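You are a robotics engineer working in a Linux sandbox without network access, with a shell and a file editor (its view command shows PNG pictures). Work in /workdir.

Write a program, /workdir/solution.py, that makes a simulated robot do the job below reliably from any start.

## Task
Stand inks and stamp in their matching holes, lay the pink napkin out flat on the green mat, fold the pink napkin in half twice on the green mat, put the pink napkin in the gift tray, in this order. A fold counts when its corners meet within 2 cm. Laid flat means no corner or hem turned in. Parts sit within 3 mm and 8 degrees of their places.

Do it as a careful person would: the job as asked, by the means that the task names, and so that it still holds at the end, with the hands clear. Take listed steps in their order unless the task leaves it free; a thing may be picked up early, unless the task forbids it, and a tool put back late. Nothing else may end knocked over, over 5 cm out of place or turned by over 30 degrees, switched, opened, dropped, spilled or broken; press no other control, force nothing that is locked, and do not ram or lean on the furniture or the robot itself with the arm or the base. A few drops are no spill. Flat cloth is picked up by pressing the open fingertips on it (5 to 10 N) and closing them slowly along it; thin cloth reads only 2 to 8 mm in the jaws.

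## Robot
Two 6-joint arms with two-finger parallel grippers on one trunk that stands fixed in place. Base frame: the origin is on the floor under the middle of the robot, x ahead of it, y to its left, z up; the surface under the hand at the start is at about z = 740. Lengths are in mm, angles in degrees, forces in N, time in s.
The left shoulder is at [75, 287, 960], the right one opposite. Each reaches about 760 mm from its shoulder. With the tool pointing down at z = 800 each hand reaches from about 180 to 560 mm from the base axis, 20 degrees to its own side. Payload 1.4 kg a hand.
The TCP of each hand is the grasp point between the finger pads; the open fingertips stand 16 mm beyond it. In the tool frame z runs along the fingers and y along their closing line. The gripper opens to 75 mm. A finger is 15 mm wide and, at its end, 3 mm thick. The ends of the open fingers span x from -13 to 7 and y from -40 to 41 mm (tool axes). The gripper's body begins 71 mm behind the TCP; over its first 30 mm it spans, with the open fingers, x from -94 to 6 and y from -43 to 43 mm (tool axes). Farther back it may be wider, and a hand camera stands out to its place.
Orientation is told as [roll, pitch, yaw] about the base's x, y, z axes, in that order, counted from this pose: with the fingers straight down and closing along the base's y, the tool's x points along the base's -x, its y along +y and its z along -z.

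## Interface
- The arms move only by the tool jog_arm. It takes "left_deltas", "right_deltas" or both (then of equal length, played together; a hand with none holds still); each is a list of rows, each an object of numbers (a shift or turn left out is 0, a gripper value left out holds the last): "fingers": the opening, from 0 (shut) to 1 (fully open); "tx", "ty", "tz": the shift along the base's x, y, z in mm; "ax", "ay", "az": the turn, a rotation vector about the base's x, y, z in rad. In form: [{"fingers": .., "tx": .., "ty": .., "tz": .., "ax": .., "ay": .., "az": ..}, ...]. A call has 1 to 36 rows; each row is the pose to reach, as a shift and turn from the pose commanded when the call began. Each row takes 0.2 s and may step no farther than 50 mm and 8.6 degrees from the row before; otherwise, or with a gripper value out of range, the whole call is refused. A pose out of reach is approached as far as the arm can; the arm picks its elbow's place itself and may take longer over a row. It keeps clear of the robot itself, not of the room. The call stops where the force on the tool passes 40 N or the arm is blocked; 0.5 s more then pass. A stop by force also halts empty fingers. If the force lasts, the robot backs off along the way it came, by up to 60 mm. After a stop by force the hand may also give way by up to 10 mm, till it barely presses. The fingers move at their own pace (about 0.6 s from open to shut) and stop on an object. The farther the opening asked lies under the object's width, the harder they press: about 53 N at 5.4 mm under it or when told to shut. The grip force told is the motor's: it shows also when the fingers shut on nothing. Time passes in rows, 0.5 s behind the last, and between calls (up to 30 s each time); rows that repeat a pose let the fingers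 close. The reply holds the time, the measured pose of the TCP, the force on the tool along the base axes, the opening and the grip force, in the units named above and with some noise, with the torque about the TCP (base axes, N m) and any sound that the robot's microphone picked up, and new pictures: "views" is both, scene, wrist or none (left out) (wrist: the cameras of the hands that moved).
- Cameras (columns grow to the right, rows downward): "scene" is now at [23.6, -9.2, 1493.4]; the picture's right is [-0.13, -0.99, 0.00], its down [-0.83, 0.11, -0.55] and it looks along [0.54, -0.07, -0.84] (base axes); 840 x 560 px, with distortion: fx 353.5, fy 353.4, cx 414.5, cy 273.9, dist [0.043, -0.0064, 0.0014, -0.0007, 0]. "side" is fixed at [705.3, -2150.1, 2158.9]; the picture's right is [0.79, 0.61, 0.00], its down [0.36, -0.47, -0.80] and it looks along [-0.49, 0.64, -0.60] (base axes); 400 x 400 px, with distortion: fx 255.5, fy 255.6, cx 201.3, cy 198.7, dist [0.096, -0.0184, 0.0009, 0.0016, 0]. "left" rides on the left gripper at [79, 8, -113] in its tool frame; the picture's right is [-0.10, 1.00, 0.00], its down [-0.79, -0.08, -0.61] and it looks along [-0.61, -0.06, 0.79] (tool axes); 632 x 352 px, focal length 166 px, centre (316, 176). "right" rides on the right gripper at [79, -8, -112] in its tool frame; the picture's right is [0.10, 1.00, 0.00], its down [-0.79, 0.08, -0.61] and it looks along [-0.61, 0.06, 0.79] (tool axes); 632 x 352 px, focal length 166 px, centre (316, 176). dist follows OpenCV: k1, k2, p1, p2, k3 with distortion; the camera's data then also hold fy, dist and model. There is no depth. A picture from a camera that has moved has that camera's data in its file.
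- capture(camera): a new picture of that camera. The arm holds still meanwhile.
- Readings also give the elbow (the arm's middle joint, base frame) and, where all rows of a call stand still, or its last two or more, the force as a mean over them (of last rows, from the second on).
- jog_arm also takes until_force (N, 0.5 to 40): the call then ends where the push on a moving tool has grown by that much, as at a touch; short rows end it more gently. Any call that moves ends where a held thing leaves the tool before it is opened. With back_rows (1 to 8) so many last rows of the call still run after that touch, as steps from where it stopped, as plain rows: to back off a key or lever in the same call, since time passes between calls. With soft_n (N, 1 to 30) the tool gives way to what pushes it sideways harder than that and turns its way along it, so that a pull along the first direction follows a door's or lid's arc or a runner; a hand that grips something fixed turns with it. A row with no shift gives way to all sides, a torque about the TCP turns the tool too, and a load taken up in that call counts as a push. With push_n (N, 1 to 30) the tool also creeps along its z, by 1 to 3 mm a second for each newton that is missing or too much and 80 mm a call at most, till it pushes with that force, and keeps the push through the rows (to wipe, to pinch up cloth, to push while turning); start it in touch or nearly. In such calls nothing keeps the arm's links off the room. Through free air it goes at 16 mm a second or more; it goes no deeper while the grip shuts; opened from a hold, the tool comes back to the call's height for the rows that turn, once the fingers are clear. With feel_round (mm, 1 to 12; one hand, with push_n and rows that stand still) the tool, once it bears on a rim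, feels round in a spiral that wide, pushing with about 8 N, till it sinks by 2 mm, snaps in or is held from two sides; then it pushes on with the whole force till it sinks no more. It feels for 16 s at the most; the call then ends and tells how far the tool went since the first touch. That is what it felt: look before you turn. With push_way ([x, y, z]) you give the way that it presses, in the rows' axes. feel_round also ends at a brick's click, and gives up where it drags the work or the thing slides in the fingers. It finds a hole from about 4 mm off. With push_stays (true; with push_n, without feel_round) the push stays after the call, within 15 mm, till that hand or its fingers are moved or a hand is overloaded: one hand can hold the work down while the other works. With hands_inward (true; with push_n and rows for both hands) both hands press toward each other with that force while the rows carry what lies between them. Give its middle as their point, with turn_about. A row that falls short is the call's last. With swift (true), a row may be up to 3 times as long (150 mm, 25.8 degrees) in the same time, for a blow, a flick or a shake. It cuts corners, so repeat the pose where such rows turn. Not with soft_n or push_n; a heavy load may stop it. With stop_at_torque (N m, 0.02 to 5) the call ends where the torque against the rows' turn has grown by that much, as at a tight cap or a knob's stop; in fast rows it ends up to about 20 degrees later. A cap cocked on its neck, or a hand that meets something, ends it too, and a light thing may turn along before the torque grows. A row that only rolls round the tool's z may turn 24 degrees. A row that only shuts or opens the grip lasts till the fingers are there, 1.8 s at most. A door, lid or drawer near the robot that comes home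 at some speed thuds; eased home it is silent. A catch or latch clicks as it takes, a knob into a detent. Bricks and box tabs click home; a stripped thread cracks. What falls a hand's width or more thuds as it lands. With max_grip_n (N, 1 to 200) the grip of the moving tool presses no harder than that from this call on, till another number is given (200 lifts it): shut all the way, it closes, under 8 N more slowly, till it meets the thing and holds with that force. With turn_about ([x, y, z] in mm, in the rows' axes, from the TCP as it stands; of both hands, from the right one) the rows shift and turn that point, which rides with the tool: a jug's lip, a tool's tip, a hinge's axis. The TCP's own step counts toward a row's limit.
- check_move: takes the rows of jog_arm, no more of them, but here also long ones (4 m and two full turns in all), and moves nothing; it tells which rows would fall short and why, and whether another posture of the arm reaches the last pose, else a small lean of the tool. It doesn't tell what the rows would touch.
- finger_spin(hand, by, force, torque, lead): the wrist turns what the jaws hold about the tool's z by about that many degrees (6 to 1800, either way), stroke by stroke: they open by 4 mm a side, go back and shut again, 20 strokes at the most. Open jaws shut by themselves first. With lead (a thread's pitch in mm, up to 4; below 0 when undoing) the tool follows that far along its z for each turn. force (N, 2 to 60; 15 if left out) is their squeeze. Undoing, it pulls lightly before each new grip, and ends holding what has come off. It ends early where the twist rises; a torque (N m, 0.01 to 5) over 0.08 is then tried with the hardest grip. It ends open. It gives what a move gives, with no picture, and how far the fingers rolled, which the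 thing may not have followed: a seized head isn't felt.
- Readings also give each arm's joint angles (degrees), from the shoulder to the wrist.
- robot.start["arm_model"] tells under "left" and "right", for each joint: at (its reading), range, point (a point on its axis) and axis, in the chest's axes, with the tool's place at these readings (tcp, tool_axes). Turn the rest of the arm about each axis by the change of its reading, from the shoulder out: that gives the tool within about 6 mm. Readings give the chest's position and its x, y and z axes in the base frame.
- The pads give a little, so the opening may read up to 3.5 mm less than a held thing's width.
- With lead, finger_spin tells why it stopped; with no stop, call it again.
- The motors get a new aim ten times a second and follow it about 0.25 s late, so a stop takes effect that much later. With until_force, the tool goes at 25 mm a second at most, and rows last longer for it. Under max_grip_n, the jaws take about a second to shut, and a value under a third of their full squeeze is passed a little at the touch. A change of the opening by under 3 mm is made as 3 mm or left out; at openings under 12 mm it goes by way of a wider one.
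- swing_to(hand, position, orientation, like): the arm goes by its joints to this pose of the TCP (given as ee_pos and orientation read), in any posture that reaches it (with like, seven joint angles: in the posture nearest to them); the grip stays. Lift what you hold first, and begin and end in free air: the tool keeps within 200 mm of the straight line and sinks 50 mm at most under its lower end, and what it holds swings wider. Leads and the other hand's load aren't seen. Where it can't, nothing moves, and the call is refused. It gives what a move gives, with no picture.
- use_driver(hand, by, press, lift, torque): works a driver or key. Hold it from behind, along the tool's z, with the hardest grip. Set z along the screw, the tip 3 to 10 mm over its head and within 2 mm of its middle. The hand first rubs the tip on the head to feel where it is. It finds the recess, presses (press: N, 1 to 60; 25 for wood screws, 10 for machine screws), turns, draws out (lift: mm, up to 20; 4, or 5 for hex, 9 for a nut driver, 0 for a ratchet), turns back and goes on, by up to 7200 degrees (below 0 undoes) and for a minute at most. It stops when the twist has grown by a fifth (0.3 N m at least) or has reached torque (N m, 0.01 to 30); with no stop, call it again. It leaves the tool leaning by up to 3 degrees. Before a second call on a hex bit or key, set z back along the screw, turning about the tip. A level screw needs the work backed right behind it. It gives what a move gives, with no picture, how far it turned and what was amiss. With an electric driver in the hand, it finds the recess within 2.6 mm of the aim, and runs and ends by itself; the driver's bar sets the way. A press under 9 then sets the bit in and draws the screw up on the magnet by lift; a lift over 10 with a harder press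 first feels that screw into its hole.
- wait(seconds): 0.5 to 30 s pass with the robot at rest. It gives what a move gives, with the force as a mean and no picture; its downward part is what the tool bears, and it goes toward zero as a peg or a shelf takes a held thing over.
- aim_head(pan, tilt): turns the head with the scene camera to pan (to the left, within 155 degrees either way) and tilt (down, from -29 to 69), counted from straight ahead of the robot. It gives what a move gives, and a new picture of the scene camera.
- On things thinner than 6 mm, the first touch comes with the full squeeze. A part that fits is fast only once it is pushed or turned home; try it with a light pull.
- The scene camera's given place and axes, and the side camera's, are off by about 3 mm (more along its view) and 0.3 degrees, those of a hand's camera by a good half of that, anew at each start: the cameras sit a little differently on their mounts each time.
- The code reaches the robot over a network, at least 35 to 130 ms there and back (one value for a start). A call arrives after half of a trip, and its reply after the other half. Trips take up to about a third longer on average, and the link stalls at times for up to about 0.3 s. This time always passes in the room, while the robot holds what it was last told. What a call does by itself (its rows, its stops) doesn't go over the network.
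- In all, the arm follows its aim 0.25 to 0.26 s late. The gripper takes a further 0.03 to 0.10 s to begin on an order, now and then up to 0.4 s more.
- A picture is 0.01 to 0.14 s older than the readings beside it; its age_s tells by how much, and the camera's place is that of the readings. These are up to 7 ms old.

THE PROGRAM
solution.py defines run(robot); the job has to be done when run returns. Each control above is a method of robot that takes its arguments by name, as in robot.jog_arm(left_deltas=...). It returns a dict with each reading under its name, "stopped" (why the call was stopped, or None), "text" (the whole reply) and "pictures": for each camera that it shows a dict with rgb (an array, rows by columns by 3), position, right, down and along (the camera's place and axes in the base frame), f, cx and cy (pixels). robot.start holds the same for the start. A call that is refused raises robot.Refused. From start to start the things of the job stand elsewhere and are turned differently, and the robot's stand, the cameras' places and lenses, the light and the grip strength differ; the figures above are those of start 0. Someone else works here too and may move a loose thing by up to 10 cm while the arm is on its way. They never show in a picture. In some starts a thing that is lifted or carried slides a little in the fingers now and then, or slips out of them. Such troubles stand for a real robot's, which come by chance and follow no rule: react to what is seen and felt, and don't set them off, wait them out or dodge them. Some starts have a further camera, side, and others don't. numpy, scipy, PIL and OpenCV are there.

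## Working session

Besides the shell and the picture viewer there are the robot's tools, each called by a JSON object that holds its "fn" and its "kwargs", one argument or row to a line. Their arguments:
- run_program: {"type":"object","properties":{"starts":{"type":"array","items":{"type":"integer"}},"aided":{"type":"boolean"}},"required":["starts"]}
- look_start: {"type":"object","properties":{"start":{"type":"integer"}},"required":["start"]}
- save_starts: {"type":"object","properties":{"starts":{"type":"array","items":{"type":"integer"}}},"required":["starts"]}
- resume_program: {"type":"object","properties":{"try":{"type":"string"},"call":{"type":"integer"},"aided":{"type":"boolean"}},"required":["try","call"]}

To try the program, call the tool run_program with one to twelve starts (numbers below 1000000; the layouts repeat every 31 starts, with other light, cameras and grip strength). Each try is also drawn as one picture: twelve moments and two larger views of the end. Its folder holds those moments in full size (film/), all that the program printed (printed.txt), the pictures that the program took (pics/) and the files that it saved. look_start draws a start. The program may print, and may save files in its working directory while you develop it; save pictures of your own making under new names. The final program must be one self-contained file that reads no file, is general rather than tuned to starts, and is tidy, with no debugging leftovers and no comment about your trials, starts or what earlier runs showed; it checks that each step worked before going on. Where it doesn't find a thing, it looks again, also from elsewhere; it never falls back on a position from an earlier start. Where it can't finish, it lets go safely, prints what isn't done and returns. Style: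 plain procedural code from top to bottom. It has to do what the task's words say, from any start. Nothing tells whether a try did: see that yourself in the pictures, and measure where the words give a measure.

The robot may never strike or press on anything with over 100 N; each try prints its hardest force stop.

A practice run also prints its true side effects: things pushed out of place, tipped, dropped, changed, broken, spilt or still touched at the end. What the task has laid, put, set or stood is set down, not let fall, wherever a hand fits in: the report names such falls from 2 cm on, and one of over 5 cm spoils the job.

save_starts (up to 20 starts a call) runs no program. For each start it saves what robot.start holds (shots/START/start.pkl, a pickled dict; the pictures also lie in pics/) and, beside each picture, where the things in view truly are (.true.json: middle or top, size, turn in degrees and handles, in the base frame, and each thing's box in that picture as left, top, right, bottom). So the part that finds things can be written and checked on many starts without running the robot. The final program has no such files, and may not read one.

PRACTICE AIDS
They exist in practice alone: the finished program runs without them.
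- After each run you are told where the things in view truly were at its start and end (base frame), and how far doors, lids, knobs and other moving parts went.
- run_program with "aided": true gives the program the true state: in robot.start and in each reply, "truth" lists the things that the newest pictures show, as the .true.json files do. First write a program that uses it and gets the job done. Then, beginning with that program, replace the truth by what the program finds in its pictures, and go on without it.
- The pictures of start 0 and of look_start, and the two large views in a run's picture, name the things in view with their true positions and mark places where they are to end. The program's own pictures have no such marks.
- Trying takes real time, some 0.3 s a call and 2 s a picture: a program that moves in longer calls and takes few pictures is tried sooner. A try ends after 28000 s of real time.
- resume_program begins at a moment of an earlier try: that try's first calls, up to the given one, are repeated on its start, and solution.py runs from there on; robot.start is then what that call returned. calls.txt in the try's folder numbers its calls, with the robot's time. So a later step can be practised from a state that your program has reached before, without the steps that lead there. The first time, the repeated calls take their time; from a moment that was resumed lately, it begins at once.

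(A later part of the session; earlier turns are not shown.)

```bash
cd /workdir; cat dev/p4_cloth.py
```

```text
# ---------------------------------------------------------------- seeing the napkin

NAPKIN = 312.0
CLOTH_Z = 744.0


def resampled(line, spacing=2.0):
    closed = np.vstack([line, line[:1]])
    run = np.r_[0, np.cumsum(np.linalg.norm(np.diff(closed, axis=0), axis=1))]
    return np.stack([np.interp(np.arange(0, run[-1], spacing), run, closed[:, k]) for k in (0, 1)], 1)


def napkin_outline(pic, mat, z=CLOTH_Z):
    """The napkin's outline at a height, anticlockwise with a point every 2 mm, or None."""
    low = mat[:2] + [-300, -640]
    cells = low + 2.0 * np.moveaxis(np.indices((350, 600)), 0, -1)
    pixels = project(pic, np.dstack([cells, np.full(cells.shape[:2], z)]))
    mask = ((sample(likeness(pic, 'pink'), pixels) > 0.5) & in_picture(pic, pixels)).astype(np.uint8)
    mask = cv2.morphologyEx(cv2.morphologyEx(mask, cv2.MORPH_CLOSE, square(3)), cv2.MORPH_OPEN, square(3))
    line = max(cv2.findContours(mask, cv2.RETR_EXTERNAL, cv2.CHAIN_APPROX_NONE)[0], key=cv2.contourArea, default=None)
    if line is None or cv2.contourArea(line) < 1000:
        return None
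    line = low + 2.0 * line[:, 0, ::-1]
    line = resampled(gaussian_filter1d(line, 1.5, axis=0, mode='wrap')[::1 if area(line) > 0 else -1])
    outward = unit(np.roll(line, -2, 0) - np.roll(line, 2, 0))[:, ::-1] * [1, -1]
    offsets = np.arange(-7, 7.1, 1.0)
    scans = line[:, None] + outward[:, None] * offsets[:, None]
    colours = sample(smooth(pic, 0.7) / pic['white'], project(pic, np.dstack([scans, np.full(scans.shape[:2], z)])))
    pinkness = colours @ [1, -2, 1]
    fall = pinkness[:, :-4] - pinkness[:, 4:]
    weights = np.maximum(fall - 0.6 * fall.max(1, keepdims=True), 0) + 1e-9
    shifts = gaussian_filter1d(weights @ offsets[2:-2] / weights.sum(1), 1.5, mode='wrap')
    return resampled(line + outward * shifts[:, None])


def area(line):
    return cv2.contourArea(np.float32(line), True)


def depth_in(line, points):
    """How far points lie inside an outline."""
    line = np.float32(line[::2])
    return np.array([cv2.pointPolygonTest(line, (float(x), float(y)), True) for x, y in points[:, :2]])


def corner_at(line, index):
    """The corner near a point of the outline: its tip, its angle, its two edges' ways and how far they run straight."""
    line = np.roll(line, -index, 0)
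    ways, middles, runs = [], [], []
    for edge in (line, line[::-1]):
        middle = edge[4:22].mean(0)
        way = np.linalg.svd(edge[4:22] - middle)[2][0]
        way *= np.sign(way @ (middle - line[0]))
        run = 22
        while run < min(170, len(edge) // 2):
            chord = unit(edge[run] - edge[4])
            if np.abs((edge[4:run] - edge[4]) @ [chord[1], -chord[0]]).max() > 4:
                break
            run += 1
        ways, middles, runs = ways + [way], middles + [middle], runs + [2.0 * run]
    angle = (heading(ways[1]) - heading(ways[0])) % 360
    tip = line[0]
    if 50 < angle < 130:
        tip = middles[0] + ways[0] * np.linalg.solve(np.c_[ways[0], -ways[1]], middles[1] - middles[0])[0]
    return {'tip': tip, 'angle': angle, 'ways': ways, 'runs': runs, 'blunt': np.linalg.norm(line - tip, axis=1).min(),
            'index': index}


def corners_of(line):
    """All corners that stick out of the outline."""
    ahead, behind = unit(np.roll(line, -12, 0) - line), unit(line - np.roll(line, 12, 0))
    turn = np.degrees(np.arctan2(behind[:, 0] * ahead[:, 1] - behind[:, 1] * ahead[:, 0], (ahead * behind).sum(1)))
    peaks = np.flatnonzero((turn == maximum_filter1d(turn, 21, mode='wrap')) & (turn > min(35, turn.max() - 1)))
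    return [corner_at(line, index) for index in peaks]


def doubt(corner):
    """How unlike a flat corner of the napkin a corner of its outline is."""
    return abs(corner['angle'] - 90) + 3 * max(corner['blunt'] - 3, 0) + sum(max(90 - run, 0) for run in corner['runs']) / 4


def four_corners(line):
    """Where the four straight sides that fit an outline meet, anticlockwise from the far right."""
    box = cv2.boxPoints(cv2.minAreaRect(np.float32(line))).astype(float)
    box = box[np.argsort([(heading(corner - box.mean(0)) + 90) % 360 for corner in box])]
    sides = []
    for start, end in zip(box, np.roll(box, -1, 0)):
        along, inward = to_frame(np.r_[start, np.radians(heading(end - start))], line).T
        size, breadth = np.linalg.norm(end - start), inward.max()
        near = line[(np.abs(along - size / 2) < 0.38 * size) & (inward < breadth / 4)]
        sides.append(cv2.fitLine(np.float32(near if len(near) > 5 else [start, end]), cv2.DIST_HUBER, 2, 0.01, 0.01).reshape(2, 2))
    return np.array([b + v * np.linalg.solve(np.c_[u, -v], b - a)[1] for (u, a), (v, b) in zip(np.roll(sides, 1, 0), sides)])


def frame_of(corners):
    ahead = unit(corners[0] + corners[1] - corners[2] - corners[3])
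    left = unit(corners[1] + corners[2] - corners[0] - corners[3])
    return np.r_[corners.mean(0), np.radians(heading(ahead + [left[1], -left[0]]))]


def roughness(line):
    """By how many mm the worst corner, hem or side of an outline falls short of the flat napkin's."""
    corners = four_corners(line)
    dent = depth_in(resampled(corners), line).max()
    blunt = np.linalg.norm(line[:, None] - corners, axis=2).min(0).max()
    notch = depth_in(resampled(cv2.convexHull(np.float32(line))[:, 0]), line).max()
    short = NAPKIN - np.linalg.norm(corners - np.roll(corners, 1, 0), axis=1).min()
    return max(dent, 0.7 * blunt, notch, 0.7 * short, NAPKIN - area(line) / NAPKIN)


def look_at_napkin(S, sides=tuple(SIDES), z=CLOTH_Z):
    """Takes these hands out of the way and gives the napkin's outline."""
    withdraw(S, sides)
    pic = head_picture(S)
    line = napkin_outline(pic, S['mat'], z)
    keep(S, dict(pic, line=line), S.get('tag', ''))  #DEV
    naplog(S.get('tag', ''))  #DEV
    if line is None:
        raise Trouble('the napkin is not in view')
    return line


# ---------------------------------------------------------------- handling the napkin

def stance(S, side, xy, yaw, opening):
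    """The cost and the lean with which a hand that faces yaw can press its fingertips on the table at a point."""
    points, best = hand_points(opening), (np.inf, None)
    for lean in sorted(range(-15, 55, 3), key=lambda lean: abs(lean - 4)):
        cost = abs(lean - 4) / 3
        if cost < best[0]:
            low, high = (tips_at(at(xy, MAT_Z + z), tool(yaw, lean)) for z in (-14, 60))
            spare = min(margin(S, side, *low), margin(S, side, *high))
            if spare > 3:
                gap = min(room(S, side, low, points), room(S, side, high, points))
                best = min(best, (cost + 0.6 * max(12 - spare, 0) + max(8 - gap, 0) + 20 * max(-gap, 0), lean),
                           key=lambda entry: entry[0])
    return best


def bite_near(S, side, line, target, opening=34.0, inset=13.0):
    """The best (cost, point, yaw, lean) for pinching near a target with both fingertips on the napkin."""
    bearing = heading(target - arm_base(side))
    spots = target + grid(np.arange(-56, 57, 4), np.arange(-56, 57, 4))
    spots = spots[depth_in(line, spots) > inset]
    best = (np.inf, None, None, None)
    for turn in sorted(range(-90, 91, 15), key=abs):
        half = toward(bearing + turn + 90) * opening / 2
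        good = spots[np.minimum(depth_in(line, spots + half), depth_in(line, spots - half)) > inset]
        if len(good):
            spot = good[np.linalg.norm(good - target, axis=1).argmin()]
            cost = np.linalg.norm(spot - target) / 2 + abs(turn) / 10
            if cost < best[0]:
                effort, lean = stance(S, side, spot, bearing + turn, opening)
                best = min(best, (cost + effort, spot, bearing + turn, lean), key=lambda entry: entry[0])
    return best


def pressing(S, side, pose, force):
    """The pose to aim at so that the fingertips press straight down with a force where this pose puts them."""
    q = joints_for(S, side, *pose)
    heights = [p[2] + TIP * R[2, 2] for p, R in (forward(side, q + change) for change in 1e-3 * np.eye(7, 6))]
    return true_pose(side, S['model'][side], q - force * (np.array(heights[:6]) - heights[6]) / STIFFNESS)


def over(bites, height):
    """The poses that have the fingertips at a height over the mat at each (point, yaw, lean[, roll])."""
    return {side: tips_at(at(xy, MAT_Z + height), tool(*angles)) for side, (xy, *angles) in bites.items()}


def come_down(S, bites, opening, height=10.0):
    """Brings the open fingertips to just above the cloth, two hands from their own sides.  False if they did not get there."""
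    for side, (p, R) in over(bites, 70).items():
        if np.linalg.norm(p - S['aim'][side][0]) > 70:
            near = len(bites) == 2 and apart(S, over(bites, 70)) < 90
            if not travel(S, side, (p + near * np.array([-25, 80 * SIDES[side], 0]), R), fingers={side: opening}):
                return False
    way = {side: [over(bites, z)[side] for z in (55, 35)] for side in bites}
    if not (move(S, way, hold=1, fingers=dict.fromkeys(bites, opening)) and move(S, over(bites, height), step=15, hold=1)):
        return False
    settle(S, bites, 2, 3)
    return True


def press(S, bites, force):
    return move(S, {side: [pose, pressing(S, side, pose, force)] for side, pose in over(bites, 0).items()}, step=10, hold=2)


def press_at(S, bites, force):
    """Presses the open fingertips on the cloth, and sets them down anew where they have come to stand amiss."""
    aims = dict(bites)
    for count in range(4):
        while not press(S, aims, force) and force > 12:
            force *= 0.85
        misses = {side: tips(S, side) - xy for side, (xy, *_) in bites.items()}
        amiss = [side for side in bites if (np.abs(to_frame(np.r_[0, 0, np.radians(bites[side][1])], misses[side])) > [4.5, 2.2]).any()]
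        S['misses'] = (S['misses'] if count else []) + [[to_frame(np.r_[0, 0, np.radians(bites[side][1])], misses[side]).round().astype(int).tolist() for side in bites]]  #DEV
        if not amiss or count == 3:
            return
        move(S, over(aims, 9), step=10, hold=1)
        aims.update({side: (aims[side][0] - 0.7 * misses[side], *aims[side][1:]) for side in amiss})
        move(S, over(aims, 9), hold=1)


def pinch(S, bites, opening=34.0, force=6.0, lift=28.0):
    """Presses the open fingertips on the cloth at each (point, yaw, lean), shuts them and lifts a little."""
    if not come_down(S, bites, opening):
        return False
    press_at(S, bites, force)
    for _ in range(10):
        rows = round(max(width(S, side) for side in bites) / 5) + 1
        steps = {side: np.linspace(width(S, side), 0, rows + 1)[1:] for side in bites}
        if grip(S, {side: np.where(step < 4, 0, step) for side, step in steps.items()}, rows=rows):
            break
        press(S, bites, force)
    move(S, {side: [pose, over(bites, lift)[side]] for side, pose in over(bites, 4).items()}, step=12, hold=1)
    say('pinch', [(side[0], np.r_[tuple(b)].round().astype(int).tolist()) for side, b in bites.items()], S['misses'], [width(S, side) for side in bites])  #DEV
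    return all(holds_cloth(S, side) for side in bites)


def holds_cloth(S, side):
    return 0.9 < width(S, side) < 22


def tips(S, side):
    p, R = hand(S, side)
    return (p + TIP * R[:, 2])[:2]


def aloft(S, side, xy, z, yaw=None, lean=2, roll=0):
    """The pose with the fingertips at a point, or as near to it as the arm reaches."""
    xy = np.array(xy[:2], float)
    while not (found := reaching(S, side, at(xy, z), yaw, lean, 6, roll)):
        xy -= 5 * unit(xy - arm_base(side) - 450 * unit(xy - arm_base(side)))
    return tips_at(at(xy, z), tool(*found, roll))


def frames_round(S, turns):
    return grid(np.arange(230, 720, 5), S['mat'][1] + np.arange(-420, 150, 5), np.radians(turns))


def in_frames(frames, points):
    """The same points laid out in each of many frames."""
    c, s = np.cos(frames[:, 2:]), np.sin(frames[:, 2:])
    u, v = np.array(points, float).T
    return np.dstack([frames[:, :1] + c * u - s * v, frames[:, 1:2] + s * u + c * v])


def oblong(back, front, half):
    return np.array([(back, -half), (front, -half), (front, half), (back, half)], float)


def frame_costs(S, frames, footprint, reaches, on_mat=0.0, extra=0.0):
    """For each frame, how badly a footprint keeps clear of the tray and these (side, point, limit) are in reach."""
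    covered = in_frames(frames, resampled(np.array(footprint, float), 25))
    gaps = off_tray(S, covered)
    cost = extra + 2 * np.maximum(S['mat'][:2] + [-205, -420] - covered, 0).max((1, 2))
    cost += on_mat * np.maximum(np.abs(to_frame(S['mat'], in_frames(frames, footprint))) - MAT_SIZE / 2 + 25, 0).max(1).sum(1)
    cost += 0.3 * np.maximum(25 - gaps.min(1), 0) ** 2 + 40 * (gaps < 1).sum(1)
    for side, point, limit in reaches:
        point = in_frames(frames, [point])[:, 0]
        far = np.linalg.norm(point - arm_base(side), axis=1)
        cost += np.maximum(far - limit, 0) ** 2 / 100 + np.maximum(260 - far, 0) + np.maximum(265 - point[:, 0], 0)
    return cost


def best_frame(S, frames, *wishes):
    return frames[frame_costs(S, frames, *wishes).argmin()]


def lay(S, frame, length, holds, slack=0.0, brush=0.0):
    """Lifts the held napkin clear and lays it down so that it trails from the frame's origin along its x.

    holds gives each hand's (y in the frame, yaw, roll).  Two hands part by up to slack more, till the napkin is taut.
    With brush, the lower edge is first trailed that far the other way, so that what is turned up there falls open.
    """
    def point(side, ahead):
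        return from_frame(frame, [ahead, holds[side][0] + np.sign(holds[side][0]) * wider], 0)[:2]

    def stage(ahead, z):
        return {side: aloft(S, side, point(side, ahead), z, yaw, 2, roll) for side, (_, yaw, roll) in holds.items()}

    def follow(stages, hold):
        return move(S, {side: [poses[side] for poses in stages] for side in holds}, step=26, hold=hold)

    top, run, wider = MAT_Z + length + 12, length + 90, 0.0
    while run > length and not all(point(side, run)[0] > max(250, S['mat'][0] - 200)
                                   and reaching(S, side, at(point(side, run), top), yaw, 2, 6, roll)
                                   for side, (_, yaw, roll) in holds.items()):
        run -= 5
    start, rise = stage(run - brush, top), {}
    for side, (_, _, roll) in holds.items():
        (p, R), (far, turned) = S['aim'][side], start[side]
        spot, R_half = between((p + TIP * R[:, 2], R), (far + TIP * turned[:, 2], turned), 0.4)
        half_way = aloft(S, side, spot, MAT_Z + max(0.65 * length, 150), heading(R_half[:, 0]) + 180, 2, roll)
        rise[side] = [(p + UP * 50, R), half_way, start[side]][0 if p[2] < top else 2:]
    if not move(S, rise, step=32, hold=3):
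        return False
    if brush: say('before brush', nap().astype(int).tolist())  #DEV
    if brush and not follow([stage(run - share * brush, top - drop) for share, drop in ((1, 35), (0.55, 90), (0.25, 90), (0, 0))], 3):
        return False
    settle(S, holds, 4, 1)
    for _ in range(int(slack / 7)):
        wider += 7
        move(S, stage(run, top), hold=1)
        settle(S, holds, 4, 1)
        lack = (np.linalg.norm(point('left', run) - point('right', run)) - np.linalg.norm(tips(S, 'left') - tips(S, 'right'))) / 2
        if lack > 7:
            wider -= lack
            break
    naplog('up run %d wider %d' % (run, wider))  #DEV
    late = 0.6 * (run - length)
    stages = [stage(late + (run - late) * share, MAT_Z + 24 + (top - MAT_Z - 24) * share) for share in (0.8, 0.6, 0.4, 0.2, 0)]
    return follow(stages + [stage(0, MAT_Z + 16)], 1) and all(holds_cloth(S, side) for side in holds)


def release(S, sides=tuple(SIDES), opening=40.0, height=6.0):
    """Lets go of the napkin on the table.  What still hangs from a hand is first brought down over the mat."""
    def heights(z):
        return {side: (at(S['aim'][side][0], z - TIP * S['aim'][side][1][2, 2]), S['aim'][side][1]) for side in sides}

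    empty = [side for side in sides if width(S, side) > 22]
    withdraw(S, empty)
    sides = [side for side in sides if side not in empty]
    if any(hand(S, side)[0][2] > MAT_Z + 75 for side in sides):
        spots = {side: S['mat'][:2] + [-30, -80 + 100 * SIDES[side] * (len(sides) - 1)] for side in sides}
        move(S, {side: [aloft(S, side, spot, z) for z in (max(S['aim'][side][0][2], 900), 800)] for side, spot in spots.items()}, step=28)
    if sides:
        move(S, heights(MAT_Z + height), step=14, hold=1)
        grip(S, dict.fromkeys(sides, opening))
        move(S, heights(MAT_Z + 70), step=22)


# ---------------------------------------------------------------- laying the napkin out flat

def trail_from_corner(S, line):
    """Lays the napkin along its diagonal from a corner in the right hand.  Gives the outline, or None."""
    options = [(doubt(corner) / 2, corner['tip']) for corner in corners_of(line)]
    for count in range(2):
        bites = [(cost + 15 * S['dice'].random(), bite_near(S, 'right', line, target))
                 for cost, target in sorted(options, key=lambda option: option[0])[:5]]
        cost, (effort, *bite) = min(bites, key=lambda entry: entry[0] + entry[1][0])
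        if effort == np.inf:
            return None
        frame = best_frame(S, frames_round(S, np.arange(40, 101, 10)), [(0, 0), (260, -130), (430, 0), (260, 150)],
                           [('right', (0, 0), 350), ('right', (490, 0), 590), ('left', (270, -60), 500)])
        if not (pinch(S, {'right': bite}) and lay(S, frame, 400, {'right': (0, None, 0)})):
            return None
        S['tag'] = 'kite'  #DEV
        line = look_at_napkin(S, ['left'])
        far = np.linalg.norm(line - tips(S, 'right'), axis=1)
        say('kite', frame, far.max())  #DEV
        if far.max() > 330 or count:
            return line
        release(S)
        options = [(0, line[far.argmax()])]


def open_out(S, line):
    """Keeps one corner in the right hand while the left hand works its way to the next, laying the napkin from both."""
    line, dropped = trail_from_corner(S, line), None
    for _ in range(3):
        if line is None or not holds_cloth(S, 'right'):
            return
        held, options = tips(S, 'right'), []
        axis = np.r_[held, np.radians(heading(line[np.linalg.norm(line - held, axis=1).argmax()] - held))]
        for corner in corners_of(line):
            ahead, aside = to_frame(axis, line[corner['index']])
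            if ahead > 100 and abs(aside) > 25 and (dropped is None or np.linalg.norm(corner['tip'] - dropped) > 110):
                effort, *bite = bite_near(S, 'left', line, corner['tip'])
                cost = effort + abs(np.hypot(ahead, aside) - 285) / 2 + doubt(corner) / 4 - min(abs(aside), 100) / 4
                options.append((cost, bite))
                say('shoulder', line[corner['index']], round(ahead), round(aside), round(corner['angle']), round(min(effort, 999)), round(min(cost, 999)))  #DEV
        cost, bite = min(options, key=lambda option: option[0], default=(np.inf, None))
        if cost == np.inf:
            return
        if pinch(S, {'left': bite}):
            frame = best_frame(S, frames_round(S, [180]), [(0, -160), (300, -210), (320, 150), (0, 160)],
                               [('left', (0, -140), 600), ('right', (0, 140), 600), ('left', (370, -140), 520)])
            half = np.linalg.norm(tips(S, 'left') - tips(S, 'right')) / 2
            say('lay', frame, half)  #DEV
            if not lay(S, frame, 290, {side: (sign * (10 - min(half, 140)), 0, 0) for side, sign in SIDES.items()}, 70):
                return
            dropped = tips(S, 'left')
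        release(S, ['left'])
        S['tag'] = 'chord'  #DEV
        line = look_at_napkin(S, ['left'])
        if area(line) > 0.75 * NAPKIN ** 2 or best_edge(line)[0] < 45:
            return


def best_edge(line):
    """The (doubt, left corner, right corner) of the near or far edge of the napkin that lies most open."""
    best = (np.inf, None, None)
    for first, second in itertools.permutations(corners_of(line), 2):
        chord = second['tip'] - first['tip']
        stretch = np.roll(line, -first['index'], 0)[:(second['index'] - first['index']) % len(line)]
        bulge = np.abs((stretch - first['tip']) @ unit([chord[1], -chord[0]])).max()
        cost = doubt(first) + doubt(second) + abs(np.linalg.norm(chord) - NAPKIN) + 2 * max(bulge - 5, 0)
        if abs(chord[1]) > 0.7 * np.linalg.norm(chord) and cost < best[0]:
            best = (cost, second['tip'], first['tip']) if chord[1] > 0 else (cost, first['tip'], second['tip'])
    return best


def flat_place(S, way):
    """The frame for the flat napkin, toward the mat's far (1) or near (-1) edge."""
    frames = grid([S['mat'][0] + 24 * way], S['mat'][1] + np.arange(-130, 60, 4), np.radians([-6, -3, 0, 3, 6]))
    return best_frame(S, frames, oblong(-157, 157, 157), [(side, (0, 135 * sign), 450) for side, sign in SIDES.items()],
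                      4.0, 200 * np.abs(frames[:, 2]))


def spread(S, line, left, right):
    """Takes the napkin by two neighbouring corners and lays it out on the mat."""
    opening, inset = 36.0, 14.0
    along = unit(left - right)
    ahead = np.array([along[1], -along[0]])
    way = np.sign((line.mean(0) - left) @ ahead)
    bites = {}
    for side, corner in (('left', left), ('right', right)):
        spot = corner + (way * inset - 2) * ahead - SIDES[side] * (opening / 2 + inset + 1) * along
        for _ in range(15):
            if depth_in(line, spot + 2 * ahead + np.outer([-1, 1], along) * opening / 2).min() > inset - 2:
                break
            spot = spot + 2 * (way * ahead - SIDES[side] * along)
        effort, lean = stance(S, side, spot, heading(ahead), opening)
        if effort > 60:
            return False
        bites[side] = spot, heading(ahead), lean
    half = np.linalg.norm(bites['left'][0] - bites['right'][0]) / 2
    place = flat_place(S, -way)
    start = from_frame(place, [way * (inset - NAPKIN / 2), 0], 0)
    frame = np.r_[np.clip(start[0], 270, 660), start[1], place[2] + np.radians(90 - 90 * way)]
    yaw = np.degrees(place[2])
    say('spread', way, frame, half)  #DEV
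    holds = {side: (sign * way * half, yaw, 0) for side, sign in SIDES.items()}
    if not (pinch(S, bites, opening) and lay(S, frame, NAPKIN - inset, holds, brush=140)):
        return True

    def poses(out, z, force=0):
        spots = {side: from_frame(frame, [0, sign * way * (half + out)], 0) for side, sign in SIDES.items()}
        return {side: pressing(S, side, aloft(S, side, spot, MAT_Z + z, yaw), force) for side, spot in spots.items()}

    move(S, poses(-4, 0, 2), step=8, hold=1)
    move(S, poses(20, 0, 2), step=4.4, fingers=dict.fromkeys(SIDES, np.linspace(0, opening + 4, 7)[1:]), hold=2)
    move(S, poses(20, 60), step=20)
    return True


def pull_smooth(S, line):
    """Presses on the two leading corners and slides the napkin along the mat, which draws it smooth."""
    corners = four_corners(line)
    now = frame_of(corners)
    way = 1 if now[0] < S['mat'][0] else -1
    goal = flat_place(S, way)
    bites, ends = {}, {}
    for side, sign in SIDES.items():
        spot = to_frame(now, corners[{(1, -1): 0, (1, 1): 1, (-1, 1): 2, (-1, -1): 3}[way, sign]]) - [way * 30, sign * 38]
        start, end = from_frame(now, spot, 0)[:2], from_frame(goal, spot + [0, sign * 8], 0)[:2]
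        options = []
        for yaw in -sign * np.array([0, 25, 50, 75]):
            (cost, lean), (later, leaned) = stance(S, side, start, yaw, 24), stance(S, side, end, yaw, 24)
            options.append((cost + later + abs(yaw) / 10, yaw, lean, leaned))
        cost, yaw, lean, leaned = min(options, key=lambda option: option[0])
        if cost > 100:
            return False
        bites[side], ends[side] = (start, yaw, lean), (end, yaw, leaned)
    say('pull', way, now, goal, bites)  #DEV
    if come_down(S, bites, 24) and press(S, bites, 4):
        move(S, {side: pressing(S, side, pose, 4) for side, pose in over(ends, 0).items()}, step=8, hold=2)
        say('pulled', [np.r_[tips(S, side) - ends[side][0], S['reply'][side + '_force'][2]] for side in SIDES])  #DEV
        lifted = {side: hand(S, side) for side in SIDES}
        move(S, {side: [(p + UP * 3, R), (p + UP * 50, R)] for side, (p, R) in lifted.items()}, step=18)
    return True


def middle_bites(S, line):
    """Bites for both hands, facing each other, at the ends of the flat napkin's middle line; None if out of reach."""
    corners = four_corners(line)
    ends = {'left': (corners[1] + corners[2]) / 2, 'right': (corners[0] + corners[3]) / 2}
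    bites = {}
    for side, sign in SIDES.items():
        inward = sign * unit(ends['right'] - ends['left'])
        spot = ends[side] + 20 * inward
        effort, lean = stance(S, side, spot, heading(inward), 34)
        if effort > 30:
            return None
        bites[side] = spot, heading(inward), lean
    return bites


def lay_flat(S):
    """Works on the napkin till it lies flat on the mat, ready for folding.  Gives its outline."""
    pulls, spreads = 0, []
    for count in range(45):
        line = look_at_napkin(S)
        opened = area(line) > 0.8 * NAPKIN ** 2
        rough = roughness(line) if opened else np.inf
        edge = best_edge(line)
        in_vain = len(spreads) > 3 or (len(spreads) > 1 and 32 < rough > spreads[-1] - 8)
        say('RESULT', S.get('tag'), flat_errors(S), 'edge', round(min(edge[0], 999)), 'area %.3f rough %.1f' % (area(line) / 312 ** 2, rough))  #DEV
        if rough < min(6.5 + pulls + count / 20, 9.5) and off_rim(S['mat'], line).max() < 0 and middle_bites(S, line):
            return line
        if (rough < 32 and spreads and pulls < (3 if rough < 12 else 2) and np.linalg.norm(line.mean(0) - flat_place(S, 0)[:2]) < 90
                and pull_smooth(S, line)):
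            pulls += 1
            S['tag'] = 'pull'  #DEV
        elif edge[0] < (200 if opened else 70) and not in_vain and spread(S, line, *edge[1:]):
            pulls, spreads = 0, spreads + [min(rough, 999)]
            S['tag'] = 'spread'  #DEV
        else:
            open_out(S, line)
            pulls, spreads = 0, []
            S['tag'] = 'open'  #DEV
        release(S)
    raise Trouble('the napkin does not come to lie flat')
```

```bash
cd /workdir; cat dev/p5_*.py; cat dev/p7_main.py
```

```text
# ---------------------------------------------------------------- folding the napkin

# The way of the fingertips in laying the hanging napkin down for each fold, as (distance still to go, height, trail).
FIRST_DESCENT = ((215, 162, 0), (135, 122, 20), (45, 26, 40), (0, 14, 40))
SECOND_DESCENT = ((215, 150, 20), (120, 104, 36), (45, 26, 48), (0, 14, 48))
SHUT_HAND = hand_points(10)


def carrying(S, side, frame, hold, ahead, height, trail):
    """The best (cost, pose) for a hand in a frame, with its fingers trailing along x by about trail degrees.

    hold is the hand's (y in the frame, yaw in the frame, lean).
    """
    aside, turn, lean = hold
    point, yaw, best = from_frame(frame, [ahead, aside], MAT_Z + height), np.degrees(frame[2]) + turn, (np.inf, None)
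    for roll in sorted(range(-48, 49, 4), key=lambda roll: abs(roll - trail)):
        if abs(roll - trail) / 5 < best[0]:
            pose = tips_at(point, tool(yaw, lean, -np.sign(turn) * roll))
            cost = min(strain(S, side, pose, SHUT_HAND), 300 - margin(S, side, *pose)) + abs(roll - trail) / 5
            best = min(best, (cost, pose), key=lambda entry: entry[0])
    return best


def abreast(first, second):
    """The frame that has these points on its y axis, the first one to the left, and half their distance."""
    return np.r_[(first + second) / 2, np.radians(heading(first - second) - 90)], np.linalg.norm(first - second) / 2


def crowding(S, poses):
    gap = apart(S, poses)
    return max(15 - gap, 0) / 2 + 5 * max(3 - gap, 0)


def plan_fold(S, start, choices, opening, frames, costs, descent):
    """The cheapest (cost, frame, holds) for pinching in the start frame and laying down in one of these frames.

    choices lists the (cost, holds) to choose from.
    """
    points, options, best = hand_points(opening), [], (np.inf, None, None)
    for cost, holds in choices:
        poses = [{side: tips_at(from_frame(start, [0, aside], MAT_Z + z), tool(np.degrees(start[2]) + turn, lean))
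                  for side, (aside, turn, lean) in holds.items()} for z in (-6, 50)]
        options.append((cost + sum(max(strain(S, side, pair[side], points) for pair in poses) for side in SIDES)
                        + crowding(S, poses[0]), holds))
    for effort, holds in sorted(options, key=lambda option: option[0])[:6]:
        for cost, frame in zip(costs + effort, frames):
            for stage in descent[::3]:
                if cost < best[0]:
                    found = {side: carrying(S, side, frame, hold, *stage) for side, hold in holds.items()}
                    cost += found['left'][0] + found['right'][0] + crowding(S, {side: found[side][1] for side in SIDES})
            best = min(best, (cost, frame, holds), key=lambda entry: entry[0])
    return best


def likeliest(S, frames, footprint, extra, count=24):
    """Those of these frames, and their costs, in which a footprint lies best on the mat and clear of the tray."""
    costs = frame_costs(S, frames, footprint, [], 1.0, extra)
    return frames[np.argsort(costs)[:count]], np.sort(costs)[:count]


def plan_first_fold(S, line):
    """The (cost, frame, holds, start frame) for lifting the flat napkin by its left and right edge, and laying it aslant."""
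    corners = four_corners(line)
    start, half = abreast((corners[1] + corners[2]) / 2, (corners[0] + corners[3]) / 2)
    frames = grid(S['mat'][0] + np.arange(-110, 51, 15), S['mat'][1] + np.arange(-30, 181, 15), np.radians([-40, -45, -50]))
    frames, costs = likeliest(S, frames, oblong(12, 108, 126), np.abs(frames[:, 1] - 60) / 15, 60)
    choices = [((left + right) / 3, {'left': (half - 20, -80, left), 'right': (20 - half, 90, right)})
               for left, right in grid(range(1, 20, 6), range(1, 20, 6))]
    return *plan_fold(S, start, choices, 44, frames, costs, FIRST_DESCENT), start


def plan_second_fold(S, line):
    """The same for lifting the doubled napkin by its long edges, and laying it toward the robot."""
    corners = four_corners(line)
    first = np.linalg.norm(corners - np.roll(corners, 1, 0), axis=1).argmax()
    middles = ((corners + np.roll(corners, 1, 0)) / 2)[[first, first - 2]]
    start, half = abreast(*sorted(middles, key=lambda middle: -middle[1]))
    frames = grid(np.arange(340, 461, 20), S['mat'][1] + np.arange(-120, 121, 20), np.radians([-20, -10, 0, 10]))
    frames, costs = likeliest(S, frames, oblong(-30, 130, 78), np.abs(frames - [380, -30, -0.35]) @ [0.1, 0.1, 15], 40)
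    choices = [((left + right) / 4 + (90 - turn) / 3, {'left': (half - 20, -90, left), 'right': (20 - half, turn, right)})
               for left, right, turn in grid(range(16, 41, 4), range(4, 33, 4), (90, 84, 78))]
    return *plan_fold(S, start, choices, 70, frames, costs, SECOND_DESCENT), start


def napkin_end(pic, spot, yaw, way):
    """How far the napkin reaches to the left (way 1) or right (-1) of a hand at a spot, in that hand's picture."""
    reach = np.arange(80, 186)
    points = from_frame(np.r_[spot, np.radians(yaw)], grid(range(-8, 9, 4), way * reach), CLOTH_Z + 1)
    pinkness = (sample(smooth(pic, 0.7) / pic['white'], project(pic, points)) @ [1, -2, 1]).reshape(-1, len(reach)).mean(0)
    fall = pinkness[:-4] - pinkness[4:]
    weights = np.maximum(fall - 0.6 * fall.max(), 0) + 1e-9
    return weights @ reach[2:-2] / weights.sum()


def centred(S, bites, opening):
    """The bites, moved to just midway between the napkin's ends as each hand's own camera sees them."""
    result = dict(bites)
    if come_down(S, bites, opening, 20):
        for side, (spot, yaw, lean) in bites.items():
            pic = hand_picture(S, side)
            left, right = napkin_end(pic, spot, yaw, 1), napkin_end(pic, spot, yaw, -1)
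            keep(S, pic, 'centre'); say('centred', side, round(left, 1), round(right, 1))  #DEV
            if abs(left + right - NAPKIN - 6) < 22 and abs(left - right) < 20:
                result[side] = spot + toward(yaw + 90) * (left - right) / 2, yaw, lean
    return result


def fold(S, plan, opening, force, descent, widen):
    """Pinches the napkin at both ends of its middle line, lifts it so that it hangs doubled, and lays it down."""
    _, frame, holds, start = plan
    bites = {side: (from_frame(start, [0, aside], 0)[:2], np.degrees(start[2]) + turn, lean) for side, (aside, turn, lean) in holds.items()}
    def log(t, f): say(t, to_frame(f, corners(S)).T.round().astype(int).tolist(), (nap()[:, 2] - 742).astype(int), [width(S, side) for side in SIDES])  #DEV
    say('fold', round(plan[0]), start * [1, 1, 57.3], frame * [1, 1, 57.3], {s: np.round(h).tolist() for s, h in holds.items()}); log('before', start); S['last'] = frame  #DEV
    if not pinch(S, centred(S, bites, opening), opening, force):
        return
    log('pinched', start)  #DEV
    holds = {side: (aside + np.sign(aside) * widen, turn, lean) for side, (aside, turn, lean) in holds.items()}

    def sweep(stages, **options):
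        paths = {side: [carrying(S, side, where, hold, *stage)[1] for where, stage in stages] for side, hold in holds.items()}
        return move(S, paths, **options) and all(holds_cloth(S, side) for side in SIDES)

    ahead, height, trail = descent[0]
    top = np.r_[from_frame(frame, [ahead, 0], 0)[:2], frame[2]]
    way = [(start + (top - start) * share, (0, height + 8 * (1 - share), trail * share)) for share in np.linspace(0, 1, 5)]
    if not (sweep([(start, (0, height / 2, 0)), way[0]], step=24) and sweep(way[1:], step=26, turn=5, hold=3)):
        return
    settle(S, SIDES, 4, 1)
    log('hanging', frame); keep(S, head_picture(S), 'hang')  #DEV
    if sweep([(frame, np.add(a, np.subtract(b, a) * share)) for a, b in zip(descent, descent[1:]) for share in (0.5, 1)], step=26, hold=2):
        log('laid', frame)  #DEV
        grip(S, dict.fromkeys(SIDES, 22))
        sweep([(frame, (-opening / 2 - 4, 16, descent[-1][2]))], step=10)


def misfit(line, length, breadth):
    """By how many mm an outline differs from an oblong of this size."""
    sides = sorted(cv2.minAreaRect(np.float32(line))[1])
    return max(abs(sides[0] - breadth), abs(sides[1] - length), abs(area(line) - length * breadth) / length)


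def fold_twice(S):
    """Lays the napkin flat and folds it twice, beginning anew if a fold turns out badly.  Gives the packet's outline."""
    for _ in range(8):
        line = lay_flat(S)
        checkpoint(S, 'flat%d' % DEV['calls'])  #DEV
        fold_once(S, line)
        for count in range(4):
            release(S, opening=26, height=14)
            S['tag'] = 'fold%d' % (count + 1)  #DEV
            line = look_at_napkin(S, z=CLOTH_Z + 2)
            judged(S, line)  #DEV
            checkpoint(S, 'folded%d' % DEV['calls'])  #DEV
            if count and misfit(line, 158, 156) < 16 and gaps().max() > 21: break  #DEV
            if count and misfit(line, 158, 156) < 16:
                return line
            if count == 3 or misfit(line, 316, 158) > 14:
                break
            fold_again(S, line)
        if misfit(line, 290, 160) < 45:
            spread(S, line, *four_corners(line)[1::-1])
            release(S)
    raise Trouble('the folds do not come out neatly')


# ---------------------------------------------------------------- the job

def pack_napkin(S, undone):
    """Folds the napkin and puts it in the tray, and carries the tray back to where it stood."""
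    for _ in range(3):
        make_room(S)
        line = fold_twice(S)
        checkpoint(S, 'twice%d' % DEV['calls'])  #DEV
        undone[:] = STEPS[3:]
        if put_in_tray(S, line):
            checkpoint(S, 'in')  #DEV
            break
        undone[:] = STEPS[1:]
        take_out(S)
    else:
        raise Trouble('the napkin does not come to lie neatly in the tray')
    undone[:] = STEPS[4:]
    if not move_tray(S, S['tray home'], 16, loaded=True):
        raise Trouble('the tray cannot be carried back')
    S['tag'] = 'home'  #DEV
    line = look_at_napkin(S, z=CLOTH_Z + 4)
    judged(S, line)  #DEV
    undone[:] = [] if lies_in_tray(S, line) else STEPS[3:4]


STEPS = ['standing the inks and the stamp in their holes', 'laying the napkin flat', 'folding it twice',
         'putting it in the tray', 'leaving the tray in its place']


def run(robot):
    robot = Wrap(robot)  #DEV
    S = begin(robot)
    undone = list(STEPS)
    try:
        get_ready(S)
        checkpoint(S, 'ready')  #DEV
        stand_parts(S)
        checkpoint(S, 'parts')  #DEV
        undone.pop(0)
        pack_napkin(S, undone)
    except (Trouble, robot.Refused) as trouble:
        print('Trouble:', trouble)
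        release(S, [side for side in SIDES if 'mat' in S and holds_cloth(S, side)])
    except Exception: print(traceback.format_exc())  #DEV
    withdraw(S)
    print('Not done: ' + '; '.join(undone) if undone else 'Done.')
    print(' \n' * 1100)  #DEV
```

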